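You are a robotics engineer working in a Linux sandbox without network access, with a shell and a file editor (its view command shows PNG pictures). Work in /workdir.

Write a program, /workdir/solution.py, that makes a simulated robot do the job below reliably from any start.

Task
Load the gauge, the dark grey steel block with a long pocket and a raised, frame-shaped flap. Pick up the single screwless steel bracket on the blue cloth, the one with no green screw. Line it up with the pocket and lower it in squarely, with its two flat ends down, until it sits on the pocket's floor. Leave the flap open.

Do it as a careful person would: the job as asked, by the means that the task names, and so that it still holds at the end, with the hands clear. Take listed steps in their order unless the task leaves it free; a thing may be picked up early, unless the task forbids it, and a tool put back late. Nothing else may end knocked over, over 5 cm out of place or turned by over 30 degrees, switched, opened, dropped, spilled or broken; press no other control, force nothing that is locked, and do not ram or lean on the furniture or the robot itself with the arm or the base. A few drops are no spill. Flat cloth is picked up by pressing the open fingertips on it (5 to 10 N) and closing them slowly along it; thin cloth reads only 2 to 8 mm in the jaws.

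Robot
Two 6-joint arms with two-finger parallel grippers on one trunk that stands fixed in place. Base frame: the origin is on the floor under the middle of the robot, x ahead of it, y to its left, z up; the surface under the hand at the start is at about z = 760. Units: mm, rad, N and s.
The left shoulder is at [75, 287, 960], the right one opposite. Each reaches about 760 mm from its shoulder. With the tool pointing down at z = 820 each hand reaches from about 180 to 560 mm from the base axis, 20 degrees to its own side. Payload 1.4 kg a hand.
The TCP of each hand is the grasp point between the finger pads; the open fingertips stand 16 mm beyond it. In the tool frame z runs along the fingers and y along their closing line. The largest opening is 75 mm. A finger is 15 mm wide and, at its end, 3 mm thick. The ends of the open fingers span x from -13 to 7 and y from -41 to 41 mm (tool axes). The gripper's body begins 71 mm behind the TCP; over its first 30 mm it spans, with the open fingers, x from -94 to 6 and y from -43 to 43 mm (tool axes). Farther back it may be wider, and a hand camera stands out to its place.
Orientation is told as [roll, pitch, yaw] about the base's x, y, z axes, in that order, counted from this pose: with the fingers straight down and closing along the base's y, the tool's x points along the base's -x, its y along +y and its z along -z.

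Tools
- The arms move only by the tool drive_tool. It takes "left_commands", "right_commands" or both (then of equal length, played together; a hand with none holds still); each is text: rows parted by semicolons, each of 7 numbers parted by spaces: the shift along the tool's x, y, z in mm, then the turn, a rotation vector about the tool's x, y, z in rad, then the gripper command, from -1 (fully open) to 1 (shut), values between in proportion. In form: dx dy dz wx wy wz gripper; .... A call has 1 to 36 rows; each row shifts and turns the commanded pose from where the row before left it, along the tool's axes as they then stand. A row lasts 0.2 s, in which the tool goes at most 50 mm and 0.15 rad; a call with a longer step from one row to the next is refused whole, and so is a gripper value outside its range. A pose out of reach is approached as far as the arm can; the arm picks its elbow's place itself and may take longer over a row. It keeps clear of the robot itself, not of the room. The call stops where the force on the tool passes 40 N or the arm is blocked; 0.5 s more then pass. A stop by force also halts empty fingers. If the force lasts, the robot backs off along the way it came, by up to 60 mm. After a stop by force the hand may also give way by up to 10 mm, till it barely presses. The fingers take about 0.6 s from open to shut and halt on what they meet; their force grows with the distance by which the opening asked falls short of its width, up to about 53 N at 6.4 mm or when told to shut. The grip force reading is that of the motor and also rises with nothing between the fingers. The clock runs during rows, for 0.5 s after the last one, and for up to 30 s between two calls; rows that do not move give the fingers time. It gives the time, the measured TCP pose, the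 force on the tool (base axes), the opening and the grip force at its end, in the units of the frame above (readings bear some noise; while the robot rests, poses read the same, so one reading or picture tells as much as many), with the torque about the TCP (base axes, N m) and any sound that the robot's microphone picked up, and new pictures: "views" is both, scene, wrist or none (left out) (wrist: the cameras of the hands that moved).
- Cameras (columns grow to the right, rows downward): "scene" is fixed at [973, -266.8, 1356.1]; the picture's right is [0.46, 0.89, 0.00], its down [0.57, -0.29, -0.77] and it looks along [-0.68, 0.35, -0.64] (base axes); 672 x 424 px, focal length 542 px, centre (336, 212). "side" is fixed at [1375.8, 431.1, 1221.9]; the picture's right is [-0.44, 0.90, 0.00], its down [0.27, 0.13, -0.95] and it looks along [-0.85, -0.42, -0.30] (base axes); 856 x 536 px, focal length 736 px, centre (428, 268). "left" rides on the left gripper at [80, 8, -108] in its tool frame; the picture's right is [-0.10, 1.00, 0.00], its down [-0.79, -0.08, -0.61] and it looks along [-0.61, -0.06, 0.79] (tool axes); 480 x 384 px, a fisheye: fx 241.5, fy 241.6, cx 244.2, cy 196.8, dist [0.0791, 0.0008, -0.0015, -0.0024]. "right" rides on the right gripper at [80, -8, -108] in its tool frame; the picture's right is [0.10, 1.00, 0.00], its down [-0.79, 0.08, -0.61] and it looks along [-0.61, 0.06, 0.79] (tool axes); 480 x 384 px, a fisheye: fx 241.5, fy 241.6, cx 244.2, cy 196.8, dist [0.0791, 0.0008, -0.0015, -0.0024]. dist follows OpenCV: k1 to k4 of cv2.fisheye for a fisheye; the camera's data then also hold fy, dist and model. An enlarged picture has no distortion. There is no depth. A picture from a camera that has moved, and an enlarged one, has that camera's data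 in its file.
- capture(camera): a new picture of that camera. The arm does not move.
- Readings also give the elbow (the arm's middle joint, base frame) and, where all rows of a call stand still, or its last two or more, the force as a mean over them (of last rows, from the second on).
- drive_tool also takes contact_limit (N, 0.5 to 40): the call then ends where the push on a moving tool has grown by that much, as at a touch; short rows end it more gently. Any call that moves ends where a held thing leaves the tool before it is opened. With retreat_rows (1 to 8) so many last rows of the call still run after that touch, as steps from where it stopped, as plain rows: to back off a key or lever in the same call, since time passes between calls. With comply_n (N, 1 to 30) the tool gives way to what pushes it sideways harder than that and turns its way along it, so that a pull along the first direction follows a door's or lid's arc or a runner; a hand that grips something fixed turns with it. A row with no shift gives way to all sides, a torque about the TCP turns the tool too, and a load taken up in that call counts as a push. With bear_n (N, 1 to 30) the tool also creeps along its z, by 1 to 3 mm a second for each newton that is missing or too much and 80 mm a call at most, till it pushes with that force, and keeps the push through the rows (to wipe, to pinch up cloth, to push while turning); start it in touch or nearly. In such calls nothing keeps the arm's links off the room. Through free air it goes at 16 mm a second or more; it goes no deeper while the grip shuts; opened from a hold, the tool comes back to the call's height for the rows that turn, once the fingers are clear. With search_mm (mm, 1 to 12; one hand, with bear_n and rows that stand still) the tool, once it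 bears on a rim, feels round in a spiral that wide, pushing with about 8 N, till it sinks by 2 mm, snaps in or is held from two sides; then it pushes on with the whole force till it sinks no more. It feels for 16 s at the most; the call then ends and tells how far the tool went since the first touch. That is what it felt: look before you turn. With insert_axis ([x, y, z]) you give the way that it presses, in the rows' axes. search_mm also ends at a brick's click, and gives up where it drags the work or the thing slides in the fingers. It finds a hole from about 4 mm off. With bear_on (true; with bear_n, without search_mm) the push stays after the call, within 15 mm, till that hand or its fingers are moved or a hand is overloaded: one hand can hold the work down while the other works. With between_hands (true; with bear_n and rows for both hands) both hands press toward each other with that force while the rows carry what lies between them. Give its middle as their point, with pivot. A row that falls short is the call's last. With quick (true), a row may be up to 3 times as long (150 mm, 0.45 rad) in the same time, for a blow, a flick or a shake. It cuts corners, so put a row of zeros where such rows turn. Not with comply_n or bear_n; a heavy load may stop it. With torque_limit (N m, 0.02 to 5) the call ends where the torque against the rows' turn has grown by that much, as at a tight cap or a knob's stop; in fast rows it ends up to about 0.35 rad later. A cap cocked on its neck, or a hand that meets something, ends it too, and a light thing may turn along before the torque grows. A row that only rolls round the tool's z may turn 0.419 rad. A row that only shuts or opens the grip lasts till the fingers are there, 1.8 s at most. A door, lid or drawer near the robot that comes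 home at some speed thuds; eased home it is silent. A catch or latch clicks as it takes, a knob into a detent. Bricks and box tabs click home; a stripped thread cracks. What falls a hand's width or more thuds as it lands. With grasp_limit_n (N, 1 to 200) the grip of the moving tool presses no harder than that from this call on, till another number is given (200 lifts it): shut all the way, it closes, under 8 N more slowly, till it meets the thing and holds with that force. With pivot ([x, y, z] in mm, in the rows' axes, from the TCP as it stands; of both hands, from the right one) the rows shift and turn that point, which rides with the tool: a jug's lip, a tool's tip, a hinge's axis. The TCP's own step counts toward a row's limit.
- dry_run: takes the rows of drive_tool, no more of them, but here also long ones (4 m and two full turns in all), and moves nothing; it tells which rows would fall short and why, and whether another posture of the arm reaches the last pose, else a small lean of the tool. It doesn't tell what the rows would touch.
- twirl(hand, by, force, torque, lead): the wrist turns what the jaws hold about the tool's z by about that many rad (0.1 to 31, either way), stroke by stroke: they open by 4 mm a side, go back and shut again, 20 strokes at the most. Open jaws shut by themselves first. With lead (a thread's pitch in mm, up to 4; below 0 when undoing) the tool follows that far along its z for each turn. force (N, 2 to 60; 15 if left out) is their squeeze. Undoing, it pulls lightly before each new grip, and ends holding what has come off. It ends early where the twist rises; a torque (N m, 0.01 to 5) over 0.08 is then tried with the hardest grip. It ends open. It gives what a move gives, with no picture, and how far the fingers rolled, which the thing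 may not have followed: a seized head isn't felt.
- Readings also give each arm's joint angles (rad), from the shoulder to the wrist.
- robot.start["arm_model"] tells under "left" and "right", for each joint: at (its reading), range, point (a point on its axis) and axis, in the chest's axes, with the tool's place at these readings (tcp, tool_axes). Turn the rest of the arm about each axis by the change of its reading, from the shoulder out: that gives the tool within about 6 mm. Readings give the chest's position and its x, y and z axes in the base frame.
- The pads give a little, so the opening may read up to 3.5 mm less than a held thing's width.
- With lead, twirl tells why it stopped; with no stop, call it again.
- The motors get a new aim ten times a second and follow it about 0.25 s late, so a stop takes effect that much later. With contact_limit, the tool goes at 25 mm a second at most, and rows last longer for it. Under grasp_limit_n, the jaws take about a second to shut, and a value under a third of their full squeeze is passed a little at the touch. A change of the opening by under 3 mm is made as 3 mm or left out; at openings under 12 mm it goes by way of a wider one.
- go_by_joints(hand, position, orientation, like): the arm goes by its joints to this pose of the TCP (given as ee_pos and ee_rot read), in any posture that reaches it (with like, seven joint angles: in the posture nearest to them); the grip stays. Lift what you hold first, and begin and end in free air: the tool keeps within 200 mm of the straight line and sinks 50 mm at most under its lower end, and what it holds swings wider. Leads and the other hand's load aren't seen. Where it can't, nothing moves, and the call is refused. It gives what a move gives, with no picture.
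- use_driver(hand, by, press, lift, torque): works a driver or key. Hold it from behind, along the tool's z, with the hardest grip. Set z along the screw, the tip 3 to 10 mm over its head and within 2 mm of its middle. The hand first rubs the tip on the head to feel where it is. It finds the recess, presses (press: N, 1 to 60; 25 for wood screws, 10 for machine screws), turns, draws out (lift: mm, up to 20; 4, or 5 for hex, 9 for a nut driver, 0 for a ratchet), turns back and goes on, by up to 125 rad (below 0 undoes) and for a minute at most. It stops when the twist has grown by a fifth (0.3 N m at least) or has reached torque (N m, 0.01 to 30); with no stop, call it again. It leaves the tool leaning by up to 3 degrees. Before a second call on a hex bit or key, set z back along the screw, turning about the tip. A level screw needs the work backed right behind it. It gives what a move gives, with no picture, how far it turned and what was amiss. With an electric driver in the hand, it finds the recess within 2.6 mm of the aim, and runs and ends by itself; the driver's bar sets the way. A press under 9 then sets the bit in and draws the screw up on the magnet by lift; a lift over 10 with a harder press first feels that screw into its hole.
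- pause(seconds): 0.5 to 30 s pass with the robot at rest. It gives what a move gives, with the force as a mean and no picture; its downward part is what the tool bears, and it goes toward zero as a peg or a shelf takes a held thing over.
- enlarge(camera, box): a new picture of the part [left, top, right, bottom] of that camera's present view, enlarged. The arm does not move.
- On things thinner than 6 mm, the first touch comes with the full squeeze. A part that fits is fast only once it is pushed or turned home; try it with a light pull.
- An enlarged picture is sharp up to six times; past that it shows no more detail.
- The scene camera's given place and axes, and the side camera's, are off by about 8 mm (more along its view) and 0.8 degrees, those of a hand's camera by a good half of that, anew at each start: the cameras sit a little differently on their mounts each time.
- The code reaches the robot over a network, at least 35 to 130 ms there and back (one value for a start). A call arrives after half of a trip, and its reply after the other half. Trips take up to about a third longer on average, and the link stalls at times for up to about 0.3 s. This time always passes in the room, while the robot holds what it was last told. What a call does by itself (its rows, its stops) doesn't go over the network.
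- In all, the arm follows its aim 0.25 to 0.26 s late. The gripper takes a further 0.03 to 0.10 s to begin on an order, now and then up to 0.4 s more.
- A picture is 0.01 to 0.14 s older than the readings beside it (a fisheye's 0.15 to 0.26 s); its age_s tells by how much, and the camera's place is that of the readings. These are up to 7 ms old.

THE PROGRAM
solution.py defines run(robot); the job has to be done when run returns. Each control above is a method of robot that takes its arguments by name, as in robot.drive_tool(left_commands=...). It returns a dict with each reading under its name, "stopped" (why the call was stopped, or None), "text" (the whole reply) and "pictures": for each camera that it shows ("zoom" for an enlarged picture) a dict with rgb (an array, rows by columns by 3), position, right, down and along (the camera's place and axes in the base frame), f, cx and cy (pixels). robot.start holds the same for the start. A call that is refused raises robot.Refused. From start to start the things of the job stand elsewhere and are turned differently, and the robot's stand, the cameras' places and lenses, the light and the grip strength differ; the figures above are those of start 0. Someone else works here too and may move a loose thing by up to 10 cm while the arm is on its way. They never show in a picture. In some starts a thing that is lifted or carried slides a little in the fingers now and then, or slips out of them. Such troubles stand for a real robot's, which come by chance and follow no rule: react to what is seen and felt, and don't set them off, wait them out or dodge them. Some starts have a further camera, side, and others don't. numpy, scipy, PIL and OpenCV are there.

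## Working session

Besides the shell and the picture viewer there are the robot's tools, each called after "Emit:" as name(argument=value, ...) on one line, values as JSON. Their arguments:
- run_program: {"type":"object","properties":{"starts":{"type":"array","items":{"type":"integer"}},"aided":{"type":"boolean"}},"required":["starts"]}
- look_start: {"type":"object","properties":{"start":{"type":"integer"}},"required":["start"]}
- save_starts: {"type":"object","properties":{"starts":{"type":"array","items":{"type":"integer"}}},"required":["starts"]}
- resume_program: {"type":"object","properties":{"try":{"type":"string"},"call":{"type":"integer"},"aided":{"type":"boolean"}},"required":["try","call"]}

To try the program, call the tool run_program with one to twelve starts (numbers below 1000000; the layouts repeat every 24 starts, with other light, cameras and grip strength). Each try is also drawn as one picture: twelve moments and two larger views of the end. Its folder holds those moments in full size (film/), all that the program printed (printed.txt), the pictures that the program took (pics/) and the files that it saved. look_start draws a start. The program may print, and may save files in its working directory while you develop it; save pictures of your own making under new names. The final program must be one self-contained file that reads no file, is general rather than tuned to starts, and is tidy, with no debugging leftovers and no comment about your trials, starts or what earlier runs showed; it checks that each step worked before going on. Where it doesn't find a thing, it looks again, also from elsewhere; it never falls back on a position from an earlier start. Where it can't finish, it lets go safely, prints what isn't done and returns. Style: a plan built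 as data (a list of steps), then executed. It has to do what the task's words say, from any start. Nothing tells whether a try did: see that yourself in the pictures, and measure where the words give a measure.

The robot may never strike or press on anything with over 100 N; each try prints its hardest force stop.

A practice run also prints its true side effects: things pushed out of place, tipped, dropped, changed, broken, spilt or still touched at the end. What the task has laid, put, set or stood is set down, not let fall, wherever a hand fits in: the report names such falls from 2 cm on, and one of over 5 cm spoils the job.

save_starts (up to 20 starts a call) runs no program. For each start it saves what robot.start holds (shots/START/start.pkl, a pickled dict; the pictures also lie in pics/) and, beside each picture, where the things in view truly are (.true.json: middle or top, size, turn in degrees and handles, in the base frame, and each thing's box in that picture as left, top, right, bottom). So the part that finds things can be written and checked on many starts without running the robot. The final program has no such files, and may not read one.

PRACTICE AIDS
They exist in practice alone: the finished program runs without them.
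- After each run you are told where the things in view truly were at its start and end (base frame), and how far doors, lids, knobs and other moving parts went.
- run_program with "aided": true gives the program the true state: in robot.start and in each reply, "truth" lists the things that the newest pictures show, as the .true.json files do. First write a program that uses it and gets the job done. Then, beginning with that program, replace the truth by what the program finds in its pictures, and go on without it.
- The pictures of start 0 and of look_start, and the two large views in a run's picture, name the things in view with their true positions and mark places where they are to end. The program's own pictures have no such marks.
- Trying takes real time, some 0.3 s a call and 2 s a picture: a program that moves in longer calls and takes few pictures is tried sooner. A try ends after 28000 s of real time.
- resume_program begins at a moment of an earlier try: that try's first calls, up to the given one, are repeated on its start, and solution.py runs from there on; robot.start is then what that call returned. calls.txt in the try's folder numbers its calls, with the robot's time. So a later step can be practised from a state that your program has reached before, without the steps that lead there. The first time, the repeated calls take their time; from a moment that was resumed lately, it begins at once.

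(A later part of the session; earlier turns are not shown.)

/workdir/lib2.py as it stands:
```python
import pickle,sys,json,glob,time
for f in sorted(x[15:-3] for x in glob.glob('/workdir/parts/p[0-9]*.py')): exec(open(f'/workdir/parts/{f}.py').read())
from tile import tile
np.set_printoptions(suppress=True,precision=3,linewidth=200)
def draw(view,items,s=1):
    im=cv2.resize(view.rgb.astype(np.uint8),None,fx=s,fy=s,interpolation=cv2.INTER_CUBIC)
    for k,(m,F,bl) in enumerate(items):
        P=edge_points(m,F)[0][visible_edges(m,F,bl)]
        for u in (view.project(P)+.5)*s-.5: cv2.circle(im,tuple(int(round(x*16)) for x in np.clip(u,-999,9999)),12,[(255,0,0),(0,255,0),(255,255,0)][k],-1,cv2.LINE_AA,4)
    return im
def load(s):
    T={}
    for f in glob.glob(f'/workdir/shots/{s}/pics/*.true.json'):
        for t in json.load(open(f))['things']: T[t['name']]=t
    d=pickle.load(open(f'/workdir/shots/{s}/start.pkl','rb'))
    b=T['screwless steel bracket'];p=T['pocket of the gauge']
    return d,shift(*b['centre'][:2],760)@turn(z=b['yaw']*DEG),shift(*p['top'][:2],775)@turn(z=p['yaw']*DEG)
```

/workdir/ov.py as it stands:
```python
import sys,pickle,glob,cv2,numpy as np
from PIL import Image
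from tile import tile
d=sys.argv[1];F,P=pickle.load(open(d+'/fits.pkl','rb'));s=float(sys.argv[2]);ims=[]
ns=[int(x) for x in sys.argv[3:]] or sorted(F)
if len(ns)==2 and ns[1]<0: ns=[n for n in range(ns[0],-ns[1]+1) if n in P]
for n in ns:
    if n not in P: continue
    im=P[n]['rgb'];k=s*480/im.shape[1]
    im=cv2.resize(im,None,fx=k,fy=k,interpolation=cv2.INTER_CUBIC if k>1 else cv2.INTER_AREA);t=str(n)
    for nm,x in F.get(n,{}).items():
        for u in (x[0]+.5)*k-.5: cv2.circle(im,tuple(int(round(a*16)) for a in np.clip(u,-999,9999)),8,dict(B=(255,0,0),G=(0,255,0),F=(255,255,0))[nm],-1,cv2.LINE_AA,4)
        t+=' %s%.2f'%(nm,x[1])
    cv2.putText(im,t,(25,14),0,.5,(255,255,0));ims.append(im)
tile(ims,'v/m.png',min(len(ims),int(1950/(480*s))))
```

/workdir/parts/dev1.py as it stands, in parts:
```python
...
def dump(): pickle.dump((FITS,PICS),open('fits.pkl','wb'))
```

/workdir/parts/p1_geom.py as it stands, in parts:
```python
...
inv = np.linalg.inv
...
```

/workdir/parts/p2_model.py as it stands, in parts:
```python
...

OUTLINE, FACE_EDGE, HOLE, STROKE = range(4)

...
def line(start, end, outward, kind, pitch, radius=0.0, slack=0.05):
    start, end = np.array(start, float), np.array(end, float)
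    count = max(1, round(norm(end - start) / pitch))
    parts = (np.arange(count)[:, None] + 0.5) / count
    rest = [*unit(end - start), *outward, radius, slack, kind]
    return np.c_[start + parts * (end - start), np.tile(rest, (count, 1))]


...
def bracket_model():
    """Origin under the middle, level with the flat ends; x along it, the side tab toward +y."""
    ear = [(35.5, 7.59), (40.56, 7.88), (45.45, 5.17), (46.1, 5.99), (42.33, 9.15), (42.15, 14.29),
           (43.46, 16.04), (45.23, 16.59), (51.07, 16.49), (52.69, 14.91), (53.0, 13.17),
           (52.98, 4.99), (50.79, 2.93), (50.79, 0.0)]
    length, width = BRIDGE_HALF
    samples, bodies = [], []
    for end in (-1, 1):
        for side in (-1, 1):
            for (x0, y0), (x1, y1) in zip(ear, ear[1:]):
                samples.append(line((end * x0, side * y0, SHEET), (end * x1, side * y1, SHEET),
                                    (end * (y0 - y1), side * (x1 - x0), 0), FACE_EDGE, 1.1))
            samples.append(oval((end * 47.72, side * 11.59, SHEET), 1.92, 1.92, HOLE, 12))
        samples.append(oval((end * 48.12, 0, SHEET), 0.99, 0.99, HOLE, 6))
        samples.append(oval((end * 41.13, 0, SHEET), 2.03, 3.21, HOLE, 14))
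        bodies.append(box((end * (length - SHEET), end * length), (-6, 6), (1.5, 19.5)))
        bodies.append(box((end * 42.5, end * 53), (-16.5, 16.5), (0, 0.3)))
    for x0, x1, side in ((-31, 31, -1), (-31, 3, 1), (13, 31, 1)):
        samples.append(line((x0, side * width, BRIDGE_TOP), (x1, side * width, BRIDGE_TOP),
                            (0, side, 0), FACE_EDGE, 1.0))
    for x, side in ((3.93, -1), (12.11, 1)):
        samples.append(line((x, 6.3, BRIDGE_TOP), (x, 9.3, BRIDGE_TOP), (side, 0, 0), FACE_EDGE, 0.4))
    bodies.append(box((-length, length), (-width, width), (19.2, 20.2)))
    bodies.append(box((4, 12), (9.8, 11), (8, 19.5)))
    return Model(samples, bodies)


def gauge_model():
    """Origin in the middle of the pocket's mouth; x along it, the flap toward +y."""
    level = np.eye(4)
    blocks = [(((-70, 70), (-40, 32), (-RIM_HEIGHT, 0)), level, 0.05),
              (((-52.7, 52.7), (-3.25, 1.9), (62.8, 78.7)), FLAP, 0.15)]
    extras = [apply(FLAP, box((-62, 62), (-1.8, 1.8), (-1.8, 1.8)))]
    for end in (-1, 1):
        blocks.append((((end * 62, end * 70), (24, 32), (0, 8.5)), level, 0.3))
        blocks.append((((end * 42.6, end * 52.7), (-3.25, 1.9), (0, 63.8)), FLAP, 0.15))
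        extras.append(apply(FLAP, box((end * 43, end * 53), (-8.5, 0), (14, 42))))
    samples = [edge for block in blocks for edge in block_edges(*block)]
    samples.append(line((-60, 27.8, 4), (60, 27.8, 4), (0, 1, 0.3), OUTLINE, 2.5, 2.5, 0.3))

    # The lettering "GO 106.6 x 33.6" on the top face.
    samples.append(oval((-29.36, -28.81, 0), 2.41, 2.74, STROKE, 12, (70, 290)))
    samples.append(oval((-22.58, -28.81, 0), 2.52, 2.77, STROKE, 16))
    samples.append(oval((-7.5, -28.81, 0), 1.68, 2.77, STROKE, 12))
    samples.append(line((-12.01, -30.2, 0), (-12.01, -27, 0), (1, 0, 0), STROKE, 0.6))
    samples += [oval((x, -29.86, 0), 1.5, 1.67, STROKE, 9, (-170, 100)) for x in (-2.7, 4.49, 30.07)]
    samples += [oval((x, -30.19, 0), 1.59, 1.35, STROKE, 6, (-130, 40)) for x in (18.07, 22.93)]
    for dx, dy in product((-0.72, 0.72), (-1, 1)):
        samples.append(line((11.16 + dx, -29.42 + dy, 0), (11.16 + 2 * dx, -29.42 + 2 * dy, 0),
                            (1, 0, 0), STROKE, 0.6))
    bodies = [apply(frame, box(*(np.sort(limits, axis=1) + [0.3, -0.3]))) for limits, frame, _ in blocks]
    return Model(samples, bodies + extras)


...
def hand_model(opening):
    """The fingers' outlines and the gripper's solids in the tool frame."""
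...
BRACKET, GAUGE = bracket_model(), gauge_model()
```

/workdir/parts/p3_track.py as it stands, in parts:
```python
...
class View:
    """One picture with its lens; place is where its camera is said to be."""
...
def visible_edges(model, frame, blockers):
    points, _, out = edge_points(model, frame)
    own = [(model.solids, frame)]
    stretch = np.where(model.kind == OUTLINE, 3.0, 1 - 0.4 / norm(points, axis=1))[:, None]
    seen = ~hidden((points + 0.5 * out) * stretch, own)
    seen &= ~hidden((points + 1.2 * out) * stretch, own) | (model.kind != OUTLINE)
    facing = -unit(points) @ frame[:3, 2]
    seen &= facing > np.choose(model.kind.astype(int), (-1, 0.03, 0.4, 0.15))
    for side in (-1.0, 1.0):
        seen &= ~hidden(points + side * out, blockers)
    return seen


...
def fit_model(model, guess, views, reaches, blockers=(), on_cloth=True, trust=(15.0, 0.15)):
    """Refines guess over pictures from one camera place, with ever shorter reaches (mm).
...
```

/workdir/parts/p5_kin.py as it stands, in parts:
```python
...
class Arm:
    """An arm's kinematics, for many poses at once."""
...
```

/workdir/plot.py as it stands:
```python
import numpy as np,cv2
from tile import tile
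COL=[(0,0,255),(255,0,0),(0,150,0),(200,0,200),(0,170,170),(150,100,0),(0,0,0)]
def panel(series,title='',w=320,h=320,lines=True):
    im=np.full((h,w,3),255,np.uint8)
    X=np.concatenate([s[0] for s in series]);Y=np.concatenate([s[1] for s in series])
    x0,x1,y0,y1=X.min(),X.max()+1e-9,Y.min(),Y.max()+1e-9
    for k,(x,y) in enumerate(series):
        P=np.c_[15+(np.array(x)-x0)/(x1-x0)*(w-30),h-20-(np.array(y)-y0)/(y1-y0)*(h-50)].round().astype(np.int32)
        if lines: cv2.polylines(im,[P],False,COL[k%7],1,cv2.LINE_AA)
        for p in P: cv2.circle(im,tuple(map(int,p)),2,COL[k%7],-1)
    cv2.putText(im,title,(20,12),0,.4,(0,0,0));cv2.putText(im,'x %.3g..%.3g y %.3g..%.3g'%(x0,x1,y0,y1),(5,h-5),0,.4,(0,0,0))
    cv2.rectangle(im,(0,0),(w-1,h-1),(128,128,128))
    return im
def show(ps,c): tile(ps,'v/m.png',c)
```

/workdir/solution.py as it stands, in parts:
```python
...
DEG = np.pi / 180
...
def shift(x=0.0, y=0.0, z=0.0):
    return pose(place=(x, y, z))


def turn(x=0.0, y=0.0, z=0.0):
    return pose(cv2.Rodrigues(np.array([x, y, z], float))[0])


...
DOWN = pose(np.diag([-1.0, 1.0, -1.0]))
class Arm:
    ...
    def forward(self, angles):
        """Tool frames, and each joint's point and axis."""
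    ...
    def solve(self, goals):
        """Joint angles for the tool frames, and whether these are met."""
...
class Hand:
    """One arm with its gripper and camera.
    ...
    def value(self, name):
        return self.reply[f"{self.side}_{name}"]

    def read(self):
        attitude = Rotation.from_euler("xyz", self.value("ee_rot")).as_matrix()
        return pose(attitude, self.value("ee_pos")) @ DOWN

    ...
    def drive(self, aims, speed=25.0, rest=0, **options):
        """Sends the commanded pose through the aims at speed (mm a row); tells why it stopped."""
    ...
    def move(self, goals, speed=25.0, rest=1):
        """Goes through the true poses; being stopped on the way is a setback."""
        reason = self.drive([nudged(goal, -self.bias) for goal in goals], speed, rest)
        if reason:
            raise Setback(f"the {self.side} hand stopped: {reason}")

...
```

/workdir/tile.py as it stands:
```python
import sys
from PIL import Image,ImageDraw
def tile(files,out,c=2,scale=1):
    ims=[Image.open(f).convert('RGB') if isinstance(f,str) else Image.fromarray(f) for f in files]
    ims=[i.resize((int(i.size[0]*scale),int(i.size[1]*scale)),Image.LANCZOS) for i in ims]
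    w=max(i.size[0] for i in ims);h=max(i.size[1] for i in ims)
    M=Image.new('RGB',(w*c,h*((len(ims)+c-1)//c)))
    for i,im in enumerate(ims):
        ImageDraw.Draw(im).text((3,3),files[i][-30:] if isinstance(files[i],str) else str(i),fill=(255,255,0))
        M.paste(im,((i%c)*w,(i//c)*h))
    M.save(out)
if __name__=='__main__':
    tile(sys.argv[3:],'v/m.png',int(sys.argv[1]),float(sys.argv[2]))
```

```bash
cd /workdir && for s in 13 8 1; do tail -n +4 runs/010_start$s/log.txt | sed 's/  */ /g'; echo; done
```

```text
15 up 0.98 168 [ 0.29 0.04 0.65 -0.11 0.01 -0.16] w 10.3 56.1
17 G 0.91 375 [ 390.6 -152.11 775. -0. -0. -174.65] bias [ 0. 0. 0.98 -0.34 -0.77 0. ]
20 G 0.93 380 [ 390.53 -151.03 775. -0. -0. -174.57] bias [ 0. 0. 0.82 -0.29 -0.8 0. ]
23 G 0.91 356 [ 390. -150.49 775. -0. -0. -174.51] bias [ 0. 0. 0.37 -0.13 -0.73 0. ]
29 hover G0.91 B0.98 [-4.73 3.23 6.99 5.45 1.83 -1.11] slip [ 0.35 0.05 0.6 -0.04 -0.02 -0.3 ] F [1.99 1.92 0.2 ] [780.0, 807.0]
30 hover G0.91 B0.98 [-4.71 3.2 6.98 5.38 1.76 -1.07] slip [ 0.32 0.06 0.59 0.02 0.04 -0.26] F [1.99 1.92 0.2 ] [780.0, 807.0]
32 down G0.91 B0.98 [-6.86 2.81 3.43 5.97 2.27 -0.94] slip [ 0.36 0.06 0.62 -0.05 -0.03 -0.3 ] F [0.87 0.72 2.2 ] [776.0, 804.0]
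34 down G0.92 B0.98 [-7.4 2.56 0.15 5.93 2.25 -0.95] slip [ 0.3 0.05 0.55 -0.06 0.12 -0.29] F [0.25 0.48 2.4 ] [772.0, 801.0]
36 down G0.91 B0.98 [-7.39 2.56 0.06 5.98 2.14 -0.96] slip [ 0.24 0.01 0.55 -0.1 0.27 -0.29] F [-0.11 -0.09 5.7 ] [772.0, 800.0]
38 slide G0.90 B0.99 [-7.29 1.72 -0.02 6.94 2.64 -1.12] slip [ 0.23 0. 0.51 -0.16 0.35 -0.28] F [-1.57 0.35 5.7 ] [772.0, 801.0]
40 slide G0.91 B0.98 [-7.36 1.08 -0.95 7.33 3.66 -1.55] slip [ 0.39 0. 0.56 -0.08 0.06 -0.36] F [-3.52 1.04 3.9 ] [770.0, 801.0]
42 slide G0.92 B0.98 [-7.41 0.88 -0.78 7.99 3.67 -1.38] slip [ 0.16 0.11 0.54 0.1 0.61 -0.27] F [-3.76 1.67 4.8 ] [770.0, 802.0]
44 slide G0.92 B0.99 [-7.41 0.88 -0.78 8.01 3.71 -1.37] slip [ 0.1 0.14 0.47 0.21 0.82 -0.22] F [-2.09 1.21 3.8 ] [770.0, 802.0]
46 flat G0.92 B0.98 [-7.29 0.91 -1.41 5.32 3.61 -1.32] slip [ 0.22 0.27 0.55 0.59 0.49 -0.31] F [-0.94 1.7 6.9 ] [770.0, 800.0]
48 flat G0.91 B0.96 [-7.4 0.49 -2.61 0.48 3.56 -0.79] slip [ 0.7 0.67 0.87 1.87 -0.79 -0.47] F [0.98 1.81 6.5 ] [770.0, 797.0]
50 relax G0.90 B0.97 [-7.55 0.38 -2.81 -0.07 3.68 -0.73] slip [ 0.91 0.68 0.92 1.86 -1.29 -0.44] F [3.29 0.79 6.6 ] [770.0, 797.0]
52 relax G0.90 B0.98 [-7.25 0.33 -2.61 -0.13 3.52 -0.7 ] slip [ 0.96 0.61 0.99 1.69 -1.44 -0.44] F [ 2.39 -0.23 -0. ] [770.0, 797.0]
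54 open G0.89 B0.98 [-7.17 0.4 -2.67 0.19 3.63 -0.63] slip [ 1.59 -1.74 0.99 0.79 -1.75 -0.57] F [1.02 0.2 1.3 ] [770.0, 797.0]

20 up 0.88 155 [ 0.51 0.03 -1.11 -0.05 0.07 0.3 ] w 10.2 55.0
22 G 0.87 397 [425.44 -72.21 775. -0. -0. 57.3 ] bias [ 0. 0. -4.78 -2.18 2.83 0. ]
26 G 0.91 407 [423.56 -69.66 775. -0. -0. 57.58] bias [ 0. 0. -4.69 -1.96 2.76 0. ]
29 G 0.83 323 [422.97 -69.21 775. -0. -0. 57.61] bias [ 0. 0. -4.64 -1.98 2.62 0. ]
36 hover G0.85 B0.97 [ 5.54 7.12 7.59 6.74 -1.62 1.37] slip [ 0.63 0.12 -1.24 0.16 0.02 0.41] F [-3.67 3.36 0.6 ] [780.0, 807.0]
44 hover G0.86 B0.97 [ 3.17 3.93 6.41 6.2 -1.81 0.87] slip [ 0.63 0.13 -1.18 0.14 -0.01 0.42] F [-0.56 1.07 -2.3 ] [779.0, 806.0]
46 down G0.85 B0.97 [ 7.37 1.61 6.56 5.67 -2.72 0.87] slip [ 0.65 0.13 -1.22 0.12 -0.01 0.42] F [ 1.86 -1.07 -0.3 ] [778.0, 807.0]
48 down G0.85 B0.97 [ 8.02 1.24 4.31 5.41 -3.14 0.87] slip [ 0.65 0.12 -1.23 0.08 -0.04 0.4 ] F [ 1.3 -0.36 -0.2 ] [776.0, 805.0]
50 down G0.85 B0.96 [ 9.36 0.67 3.42 5.34 -3.39 0.89] slip [ 0.72 0.15 -1.34 0.1 -0.05 0.41] F [-1.53 0.92 1.7 ] [775.0, 804.0]
52 slide G0.86 B0.99 [ 8.15 0.71 2.58 5.56 -3.41 0.92] slip [ 0.72 0.15 -1.31 0.12 -0.09 0.42] F [0.82 0.76 1.7 ] [774.0, 803.0]
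54 slide G0.85 B0.96 [ 4.84 0.71 0.95 6.64 -3.61 0.9 ] slip [ 0.78 0.15 -1.38 0.15 -0.09 0.42] F [1.72 1.21 0.9 ] [772.0, 802.0]
56 slide G0.83 B0.98 [ 1.42 0.58 -0.38 7.3 -3.45 0.84] slip [ 0.56 0.11 -1.17 0.11 0.08 0.39] F [2.78 0.1 0.1 ] [770.0, 801.0]
58 slide G0.84 B0.98 [ 1.34 0.62 -0.26 7.51 -3.55 0.89] slip [ 0.56 0.1 -1.17 0.15 0.08 0.39] F [1.17 1.33 0.7 ] [770.0, 801.0]
60 flat G0.86 B0.97 [ 1.34 0.71 -1.26 4.9 -3.25 0.94] slip [ 0.67 0.08 -1.13 0.1 -0.25 0.4 ] F [0.53 1.4 2.7 ] [770.0, 799.0]
62 flat G0.87 B0.96 [ 2.43 0.34 -4.43 0.41 -2.1 0.79] slip [ 1.3 0.07 -2.08 -0.57 -0.45 0.71] F [ 2.42 -0.83 4.2 ] [770.0, 797.0]
64 relax G0.89 B0.93 [ 2.54 0.15 -4.27 0.09 -2.06 0.59] slip [ 1.46 0.25 -1.93 -0.01 -0.95 0.72] F [-4.17 0.79 3.3 ] [770.0, 797.0]
66 relax G0.88 B0.98 [ 2.74 0.13 -4.35 0.12 -2.15 0.55] slip [ 1.58 0.29 -2.04 0.01 -1.05 0.7 ] F [-2.8 0.12 1.1 ] [770.0, 797.0]
68 open G0.89 B0.88 [ 2.48 -0.1 -4.34 -0.21 -2.12 0.39] slip [ 1.99 1.81 -1.95 0.13 -1.19 0.66] F [-1.95 0.65 -0.1 ] [770.0, 797.0]

22 up 0.95 285 [-0.02 -0.59 -0.18 -0.09 -0.04 0.09] w 66.4 55.2
24 G 0.8 409 [640.22 -72.13 775. 0. 0. -69.1 ] bias [ 0. 0. -3.23 -3.03 -0.73 0. ]
30 G 0.65 329 [639.4 -71.99 775. 0. 0. -68.95] bias [ 0. 0. -3.9 -3.13 -0.45 0. ]
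34 G 0.61 250 [639.69 -71.33 775. -0. 0. -69.01] bias [ 0. 0. -3.36 -2.86 -1.18 0. ]
44 hover G0.59 B1.00 [-3.55 3.55 4.8 6.2 1.8 -1.34] slip [-0.1 -0.39 -1.34 -0.88 0.2 0.06] F [-0.67 -1.46 -3.4 ] [777.0, 804.0]
46 hover G0.58 B1.00 [-3.62 4.41 6.91 6.16 1.86 -1.3 ] slip [-0.11 -0.4 -1.36 -0.81 0.2 0.07] F [-0.68 -4.56 -1.1 ] [779.0, 806.0]
48 down G0.57 B1.00 [-5.88 5.44 8.56 6.34 2.36 -0.81] slip [-0.08 -0.45 -1.36 -0.83 0.2 0.06] F [-0.79 -4.3 0.1 ] [781.0, 809.0]
50 down G0.57 B1.00 [-5.95 7.91 10.04 7.08 2.42 -0.66] slip [-0.1 -0.52 -1.39 -0.83 0.19 0.11] F [-0.02 2.47 0.4 ] [782.0, 810.0]
52 down G0.60 B1.00 [-5.94 8.06 9.76 7.03 2.38 -0.82] slip [-0.08 -0.49 -1.4 -0.82 0.21 0.06] F [-0.39 -0.17 2.2 ] [782.0, 810.0]
54 slide G0.54 B0.99 [-5.52 5.21 1.08 6.63 2.49 -0.97] slip [-0.07 -0.57 -1.37 -1.03 0.21 0.26] F [-0.03 4.94 -0.5 ] [773.0, 801.0]
56 slide G0.57 B0.99 [-4.94 5.16 1.18 7.34 2.79 -0.54] slip [-0.05 -0.61 -1.37 -1.08 0.19 0.33] F [-0.23 6.94 -0.8 ] [773.0, 802.0]
58 slide G0.58 B0.96 [ 0.16 2.03 0.78 7.23 2.84 -0.65] slip [-0.13 -0.37 -1.31 -0.94 0.19 0.12] F [-0.65 11.71 -2.2 ] [772.0, 801.0]
60 slide G0.57 B0.94 [ 0.52 0.8 -0.13 7.17 2.65 0.04] slip [-0.11 -0.41 -1.31 -0.97 0.21 0.09] F [ 0.17 3.79 -2.7 ] [772.0, 800.0]
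62 flat G0.56 B0.99 [ 4.37 -6.75 3.63 3.83 1.07 0.97] slip [-0.08 -0.67 -1.38 -1.04 0.23 0.05] F [-0.66 -6.17 -0.3 ] [778.0, 802.0]
64 flat G0.59 B1.00 [ 7.95 -4.45 0.67 1.31 -0.1 1.64] slip [-0.04 -0.45 -1.34 -1. 0.17 0.14] F [ 0.15 -7.98 0.2 ] [776.0, 797.0]
66 relax G0.66 B1.00 [1.46 3.69 2.18 1.49 0.37 0.92] slip [-0.07 -0.62 -1.39 -1.07 0.24 0.04] F [ 0.16 -7.13 1.1 ] [777.0, 799.0]
68 relax G0.65 B1.00 [0.89 2.57 2.84 1.25 0.7 0.62] slip [-0.09 -0.64 -1.37 -1.08 0.24 0.01] F [ 1. 1.76 -0.9 ] [778.0, 800.0]
70 open G0.55 B0.45 [ 1.15 4.37 2.2 0.99 -0.09 -0.92] slip [-0.44 -1.88 -2.09 -1.18 0.98 -1.38] F [ 0.31 1.92 -0.6 ] [770.0, 802.0]
```

```bash
cd /workdir && cat > parts/x4.py <<'EOF'
def run(robot):
    h=Hand(robot,'right');o=Hand(robot,'left');o.move([shift(280,380,1000)@DOWN])
    rec=[];rng=np.random.default_rng(0)
    def go(tag,qs,rest=0):
        h.drive(list(h.arm.forward(np.array(qs))[0]),speed=28,rest=rest)
        rec.append((tag,qs[-1],h.value('joint angles'),h.read(),h.value('force'),h.value('wrist_torque'),h.reply['clock'],qs[0]))
    for name,T in (('near',shift(420,-330,850)@DOWN@turn(y=-15*DEG)),('far',shift(680,-300,850)@DOWN@turn(y=-42*DEG))):
        h.move([shift(z=60)@T,T]);q0=h.arm.solve(h.aim)[0][0]
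        ramp=np.r_[0:20,20:-20:-1,-20:20,20:-20:-1,-20:1]*.0015
        for a in ramp: go(name+'ramp',[q0+a])
        for i in range(14):
            q=q0+rng.uniform(-.012,.012,6)
            go(name+'dither',[q+np.array([.014,.028,.016,.02,.02,.02])*(1-k/20)*(-1)**k for k in range(21)])
        for a in (.006,.010,.014,.018,.022,.026,.030):
            for s in (1,1,-1,-1):
                q=h.arm.solve(h.read())[0][0]
                go(name+'pulse',[q+s*a,q])
    pickle.dump((rec,{k:v for k,v in robot.start.items() if k!='pictures'}),open('rec.pkl','wb'))
EOF
cat parts/p[1-6]*.py parts/dev1.py parts/x4.py > solution.py
```

```text
(no output)
```

Emit:
run_program(starts=[5], aided=true)

```text
start 5: the program ran to its end; ended at 498 s after 409 calls; force stops 0; side effects: none; picture: runs/011_start5/film.png
truly, at the start (base frame, mm): screwless steel bracket middle [445.0, 124.0, 770.0], turned -162.0 degrees; pocket of the gauge top [410.0, 9.0, 769.0], turned -30.0 degrees; flap of the gauge middle [427.0, 39.0, 821.0], turned to 100.0 degrees (shut 0.0, open 100.0); steel pocket gauge middle [408.0, 6.0, 772.0], turned -30.0 degrees; brown liner paper middle [420.0, 450.0, 760.0], its own corners [[556.0, 289.0, 760.0], [533.0, 629.0, 760.0], [283.0, 611.0, 760.0], [307.0, 272.0, 760.0]], 100% lying open
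truly, at the end (base frame, mm): screwless steel bracket middle [445.0, 124.0, 770.0], turned -162.0 degrees; pocket of the gauge top [410.0, 9.0, 769.0], turned -30.0 degrees; cream rag middle [540.0, -493.0, 777.0], its own corners [[533.0, -516.0, 761.0], [449.0, -506.0, 779.0], [533.0, -363.0, 761.0], [624.0, -503.0, 761.0]], 35% lying open; brown liner paper middle [420.0, 450.0, 760.0], its own corners [[556.0, 289.0, 760.0], [533.0, 629.0, 760.0], [283.0, 611.0, 760.0], [307.0, 272.0, 760.0]], 100% lying open; slotted steel block middle [958.0, -485.0, 773.0], turned 68.0 degrees; black rubber ring middle [778.0, -645.0, 764.0]; empty plastic sleeve middle [850.0, -633.0, 761.0], its own corners [[974.0, -692.0, 763.0], [976.0, -578.0, 760.0], [726.0, -573.0, 764.0], [724.0, -688.0, 760.0]], 100% lying open; flap of the gauge middle [427.0, 39.0, 821.0], turned to 100.0 degrees (shut 0.0, open 100.0); steel pocket gauge middle [408.0, 6.0, 772.0], turned -30.0 degrees
truly, parts that move: flap of the gauge turns from 0 (shut) to 100 (open) degrees: 100 at the start, 100 to 100 on the way, 100 at the end
```

```bash
cd /workdir && cat > t9.py <<'EOF'
from lib2 import *
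from plot import *
rec,start=pickle.load(open(sys.argv[1]+'/rec.pkl','rb'))
arm=Arm(start,'right');ps=[]
def get(tag):
    R=[r for r in rec if r[0]==tag]
    qc=np.array([r[1] for r in R]);qm=np.array([r[2] for r in R])[:,[0,1,3,4,5,6]]
    qr=arm.solve(np.array([r[3] for r in R]))[0]
    T,P,A=arm.forward(qr);J=np.concatenate([np.cross(A,T[:,None,:3,3]-P)/1e3,A],2)
    W=np.array([np.r_[r[4],r[5]] for r in R]);tau=(J@W[...,None])[...,0]
    return qc,qm,qr,tau,np.array([r[7] for r in R])
for nm in('near','far'):
    qc,qm,qr,tau,_=get(nm+'ramp');off=(qm-qr).mean(0)
    print(nm,'q',qc[0],'qm-qr',off*1e3,(qm-qr).std(0)*1e3)
    print(' kp',np.array([np.polyfit((qr-qc)[:,j],tau[:,j],1) for j in range(6)]).T, [round(np.corrcoef((qr-qc)[:,j],tau[:,j])[0,1],2).item() for j in range(6)])
    print(' sag',(qr-qc).mean(0)*1e3)
    for j in range(6): ps.append(panel([((qc-qc[0])[a:b,j]*1e3,(qm-off-qc[0])[a:b,j]*1e3) for a,b in((0,81),(80,161))],nm+str(j+1)))
    qc,qm,qr,tau,_=get(nm+'dither');print(' dither',(qm-off-qc).mean(0)*1e3,(qm-qc).std(0)*1e3)
    qc,qm,qr,tau,qp=get(nm+'pulse')
    print(np.c_[(qp-qc)[1:,0]*1e3,np.diff(qm,axis=0)*1e3].round().astype(int).T)
show(ps,6)
EOF
python3 t9.py runs/011_start5
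```

```text
near q [-0.083  0.371  1.902  0.608  1.549 -0.08 ] qm-qr [ 0.114  0.142 -0.342 -0.146  0.119 -0.197] [0.712 0.887 1.189 1.216 1.022 0.894]
 kp [[ 38.194  34.92   51.307   2.738 -12.429   7.805]
 [  0.02    0.064  -0.084   0.044  -0.001  -0.001]] [0.61, 0.69, 0.24, 0.02, -0.52, 0.71]
 sag [-0.623  1.719  3.89  -2.791 -0.168  0.224]
 dither [-0.167  2.394  3.428 -2.757  0.179  0.481] [1.086 1.927 1.738 2.255 1.493 1.676]
[[  6  -6  -6  10  10 -10 -10  14  14 -14 -14  18  18 -18 -18  22  22 -22 -22  26  26 -26 -26  30  30 -30 -30]
 [ -2  -2  -2   2  -2  -1   0   1  -1  -7  -4   2   3  -3  -2   5   0  -5  -2   4   2  -4  -3   7   1  -3  -5]
 [  0  -1   1   0   0   0   0   0   4   0   0   7   7   0   0   5   3  -3   0  12   5  -8  -4  16  10  -8 -11]
 [  2   2   0   3   5   0   0   4   3  -1  -7   5   7   0  -4   2   9  -2  -5   9  14  -4 -10  10  14  -5  -2]
 [ -2  -5   0   3   0  -3  -4   4   3  -3   1   4   2  -6  -5   9   0  -7  -4   2   0  -7  -2   2   2  -7  -5]
 [  0  -2  -2   5  -1   1  -1   0   5  -5  -6  -1   3  -2  -1   5   3  -3   0   5   4   1  -3   3   4  -4  -3]
 [  0   0  -1   0   1  -1  -4   0   2  -4  -5   0   2  -5  -6   4   2  -2  -2   2   5  -5  -5   7   0  -6  -3]]
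far q [-0.     1.008  0.974  0.427  1.571  0.   ] qm-qr [ 0.175  0.452 -0.727  0.195 -0.167 -0.136] [0.621 1.027 1.999 1.604 0.948 0.724]
 kp [[ 53.432  36.587 -20.016  27.646  -8.767   9.083]
 [  0.06   -0.089  -0.004  -0.038   0.007   0.007]] [0.56, 0.49, -0.11, 0.15, -0.41, 0.77]
 sag [-1.583  6.243  0.4   -1.066  0.244 -1.176]
 dither [-0.985  7.855 -1.406 -1.044 -0.808 -0.19 ] [1.163 2.175 6.784 4.872 2.143 1.475]
[[  6  -6  -6  10  10 -10 -10  14  14 -14 -14  18  18 -18 -18  22  22 -22 -22  26  26 -26 -26  30  30 -30 -30]
 [ -2   0  -2  -2   0   2  -3   0   1  -3  -2   0   2  -7  -5   0   1  -5  -9   4   2  -9  -5   3   5  -8  -9]
 [  0   0   1   0   4  -2   0   7   7   0   2   7   3   4   0  14   9   1   0  16   9  -2   0  17  14  -1  -4]
 [  4  -4 -10   1  -3  -2   2 -11 -10  -7 -10  -2  -2 -17  -9  -5  -7 -11  -7  -7  -9 -10  -5  -9  -3   5   9]
 [ -6   0   7   0   7 -10  -7   3   7  -8  -2   0   2   3   4   7   5  -2 -10   8  13  -7  -7  14   7 -13 -19]
 [  2  -2  -3  -2   2   2  -2   2   1  -5  -3   1   6  -4  -7   0   0  -2  -3   3  -1  -9  -2   4   3  -5  -7]
 [  0   0  -2  -2   0  -2  -1   0   1  -5  -5   2   2  -6  -7   4   2  -6  -5   7   7  -2  -5   2   7  -7  -5]]
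```

View /workdir/v/m.png

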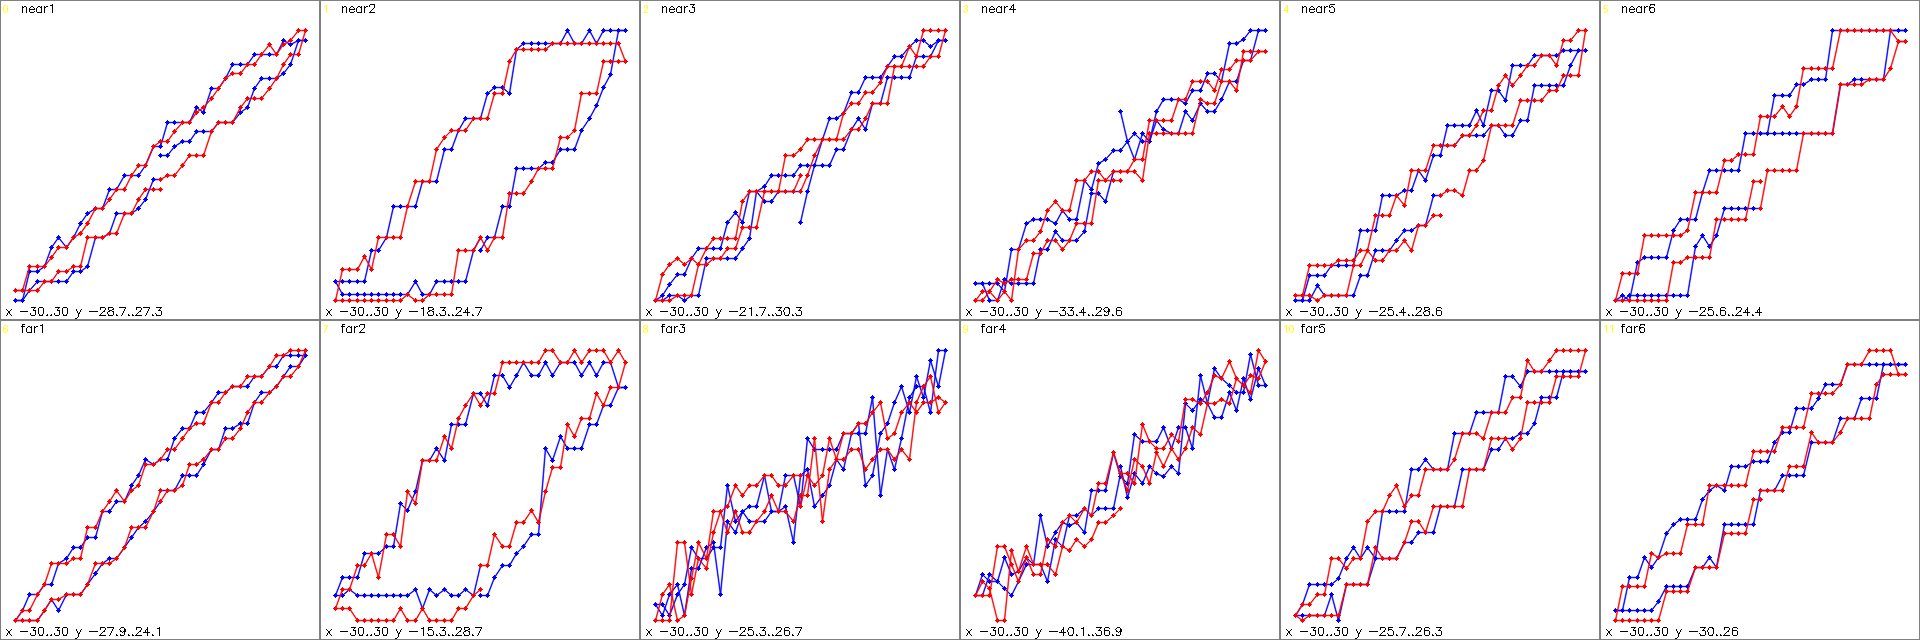

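```bash
cd /workdir && python3 ov.py runs/010_start1 1.35 24 34 60
```

```text
(no output)
```

View /workdir/v/m.png

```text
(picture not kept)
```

```bash
cd /workdir && python3 - <<'EOF'
p=open('parts/p2_model.py').read()
if 'CREASE' not in p:
    p=p.replace("OUTLINE, FACE_EDGE, HOLE, STROKE = range(4)","OUTLINE, FACE_EDGE, HOLE, STROKE, CREASE = range(5)")
    p=p.replace('''
    # The lettering''','''    for side in (-1, 1):
        samples.append(line((-52, side * 17.6, -0.8), (52, side * 17.6, -0.8), (0, -side, 0), CREASE, 2.5, 0.8, 0.1))
        samples.append(line((side * 54.1, -15, -0.8), (side * 54.1, 15, -0.8), (-side, 0, 0), CREASE, 1.5, 0.8, 0.1))

    # The lettering''')
    open('parts/p2_model.py','w').write(p)
    t=open('parts/p3_track.py').read()
    t=t.replace("(-1, 0.03, 0.4, 0.15))","(-1, 0.03, 0.4, 0.15, 0.03))")
    open('parts/p3_track.py','w').write(t)
p=open('parts/p2_model.py').read()
a=p.index("    for side in (-1, 1):\n        samples.append(line((-52");b=p.index("\n    # The lettering")
p=p[:a]+'''    for (x0, x1), (y0, y1) in (((-53.5, 53.5), (-17, 17)), ((-69.7, 69.7), (-39.7, 31.7))):
        samples += [line((x0 + 2, y, -0.2), (x1 - 2, y, -0.2), (0, 0, 1), CREASE, 3.0, slack=0.15) for y in (y0, y1)]
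        samples += [line((x, y0 + 2, -0.2), (x, y1 - 2, -0.2), (0, 0, 1), CREASE, 2.0, slack=0.15) for x in (x0, x1)]
'''+p[b:]
open('parts/p2_model.py','w').write(p)
EOF
cat > t10.py <<'EOF'
from lib2 import *
def six(T): return np.r_[T[:3,3],Rotation.from_matrix(T[:3,:3]).as_euler('xyz')/DEG].round(2)
ims=[]
import copy
G0=copy.copy(GAUGE);k=GAUGE.kind!=CREASE
for a in('points','along','outward','radius','slack','kind'): setattr(G0,a,getattr(GAUGE,a)[k])
for d,ns,w in (('runs/010_start1',(54,56,58,60,64),66),('runs/010_start13',(36,44,50),10),('runs/010_start8',(56,64),10)):
    F,P=pickle.load(open(d+'/fits.pkl','rb'))
    for n in ns:
        _,sh,fr,bl=F[n]['G'];v=[View(P[n])];fb=F[n]['B'][2]
        bl=[(hand_model(w).solids,bl[0]),(BRACKET.solids,fb)]
        print(n,round(sh,2),six(inv(fr)@fb),end=' ')
        for M in(G0,GAUGE):
            f=fit_model(M,fr,v,(2,1.5,1.5,1,1,.7,.5),bl,on_cloth=False)
            print('|',round(f.share,2),six(inv(f.frame)@fb),end=' ')
        print()
        if n in(60,50): ims.append(draw(v[0],[(GAUGE,f.frame,bl)],2))
tile(ims[:2],'v/m.png',2)
EOF
python3 t10.py | sed 's/  */ /g'
```

```text
54 0.54 [ -5.52 5.21 1.08 -6.63 -2.49 179.03] | 0.74 [ -5.52 5.11 1.14 -6.75 -2.49 179.05] | 0.85 [ -5.52 5.03 1.11 -6.67 -2.48 179.1 ] 
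56 0.57 [ -4.94 5.16 1.18 -7.34 -2.79 179.46] | 0.78 [ -4.97 4.88 1.25 -7.46 -2.79 179.58] | 0.87 [ -4.99 5.09 1.19 -7.35 -2.77 179.59] 
58 0.58 [ 0.16 2.03 0.78 -7.23 -2.84 179.35] | 0.77 [ 0.1 1.41 0.88 -7.43 -2.81 179.36] | 0.84 [ -0.03 2.05 0.73 -7.21 -2.78 179.58] 
60 0.57 [ 0.52 0.8 -0.13 -7.17 -2.65 -179.96] | 0.83 [ 0.53 0.07 -0.04 -7.35 -2.65 -179.99] | 0.83 [ 0.42 0.76 -0.18 -7.14 -2.61 -179.83] 
64 0.59 [ 7.95 -4.45 0.67 -1.31 0.1 -178.36] | 0.81 [ 7.94 -4.36 0.5 -0.9 0.19 -178.45] | 0.74 [ 7.98 -3.07 0.53 -0.97 0.14 -178.54] 
36 0.91 [ -7.39 2.56 0.06 -5.98 -2.14 179.04] | 0.94 [ -7.4 2.55 0.06 -6. -2.13 179.06] | 0.98 [ -7.63 2.57 -0.08 -5.95 -1.94 179.11] 
44 0.92 [ -7.41 0.88 -0.78 -8.01 -3.71 178.63] | 0.94 [ -7.45 0.86 -0.77 -8.06 -3.71 178.64] | 0.96 [ -7.44 0.94 -0.72 -8.03 -3.31 178.78] 
50 0.9 [ -7.55 0.38 -2.81 0.07 -3.68 179.27] | 0.93 [ -7.56 0.37 -2.81 0.08 -3.64 179.29] | 0.96 [ -7.72 0.37 -2.96 0.17 -3.56 179.32] 
56 0.83 [ 1.42 0.58 -0.38 7.3 -3.45 0.84] | 0.89 [ 1.44 0.57 -0.42 7.24 -3.47 0.82] | 0.96 [ 1.74 0.6 -0.71 7.06 -3.33 0.79] 
64 0.89 [ 2.54 0.15 -4.27 0.09 -2.06 0.59] | 0.96 [ 2.48 0.16 -4.22 0.09 -1.98 0.57] | 0.98 [ 2.81 0.14 -4.43 0.17 -2.03 0.57] 
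```

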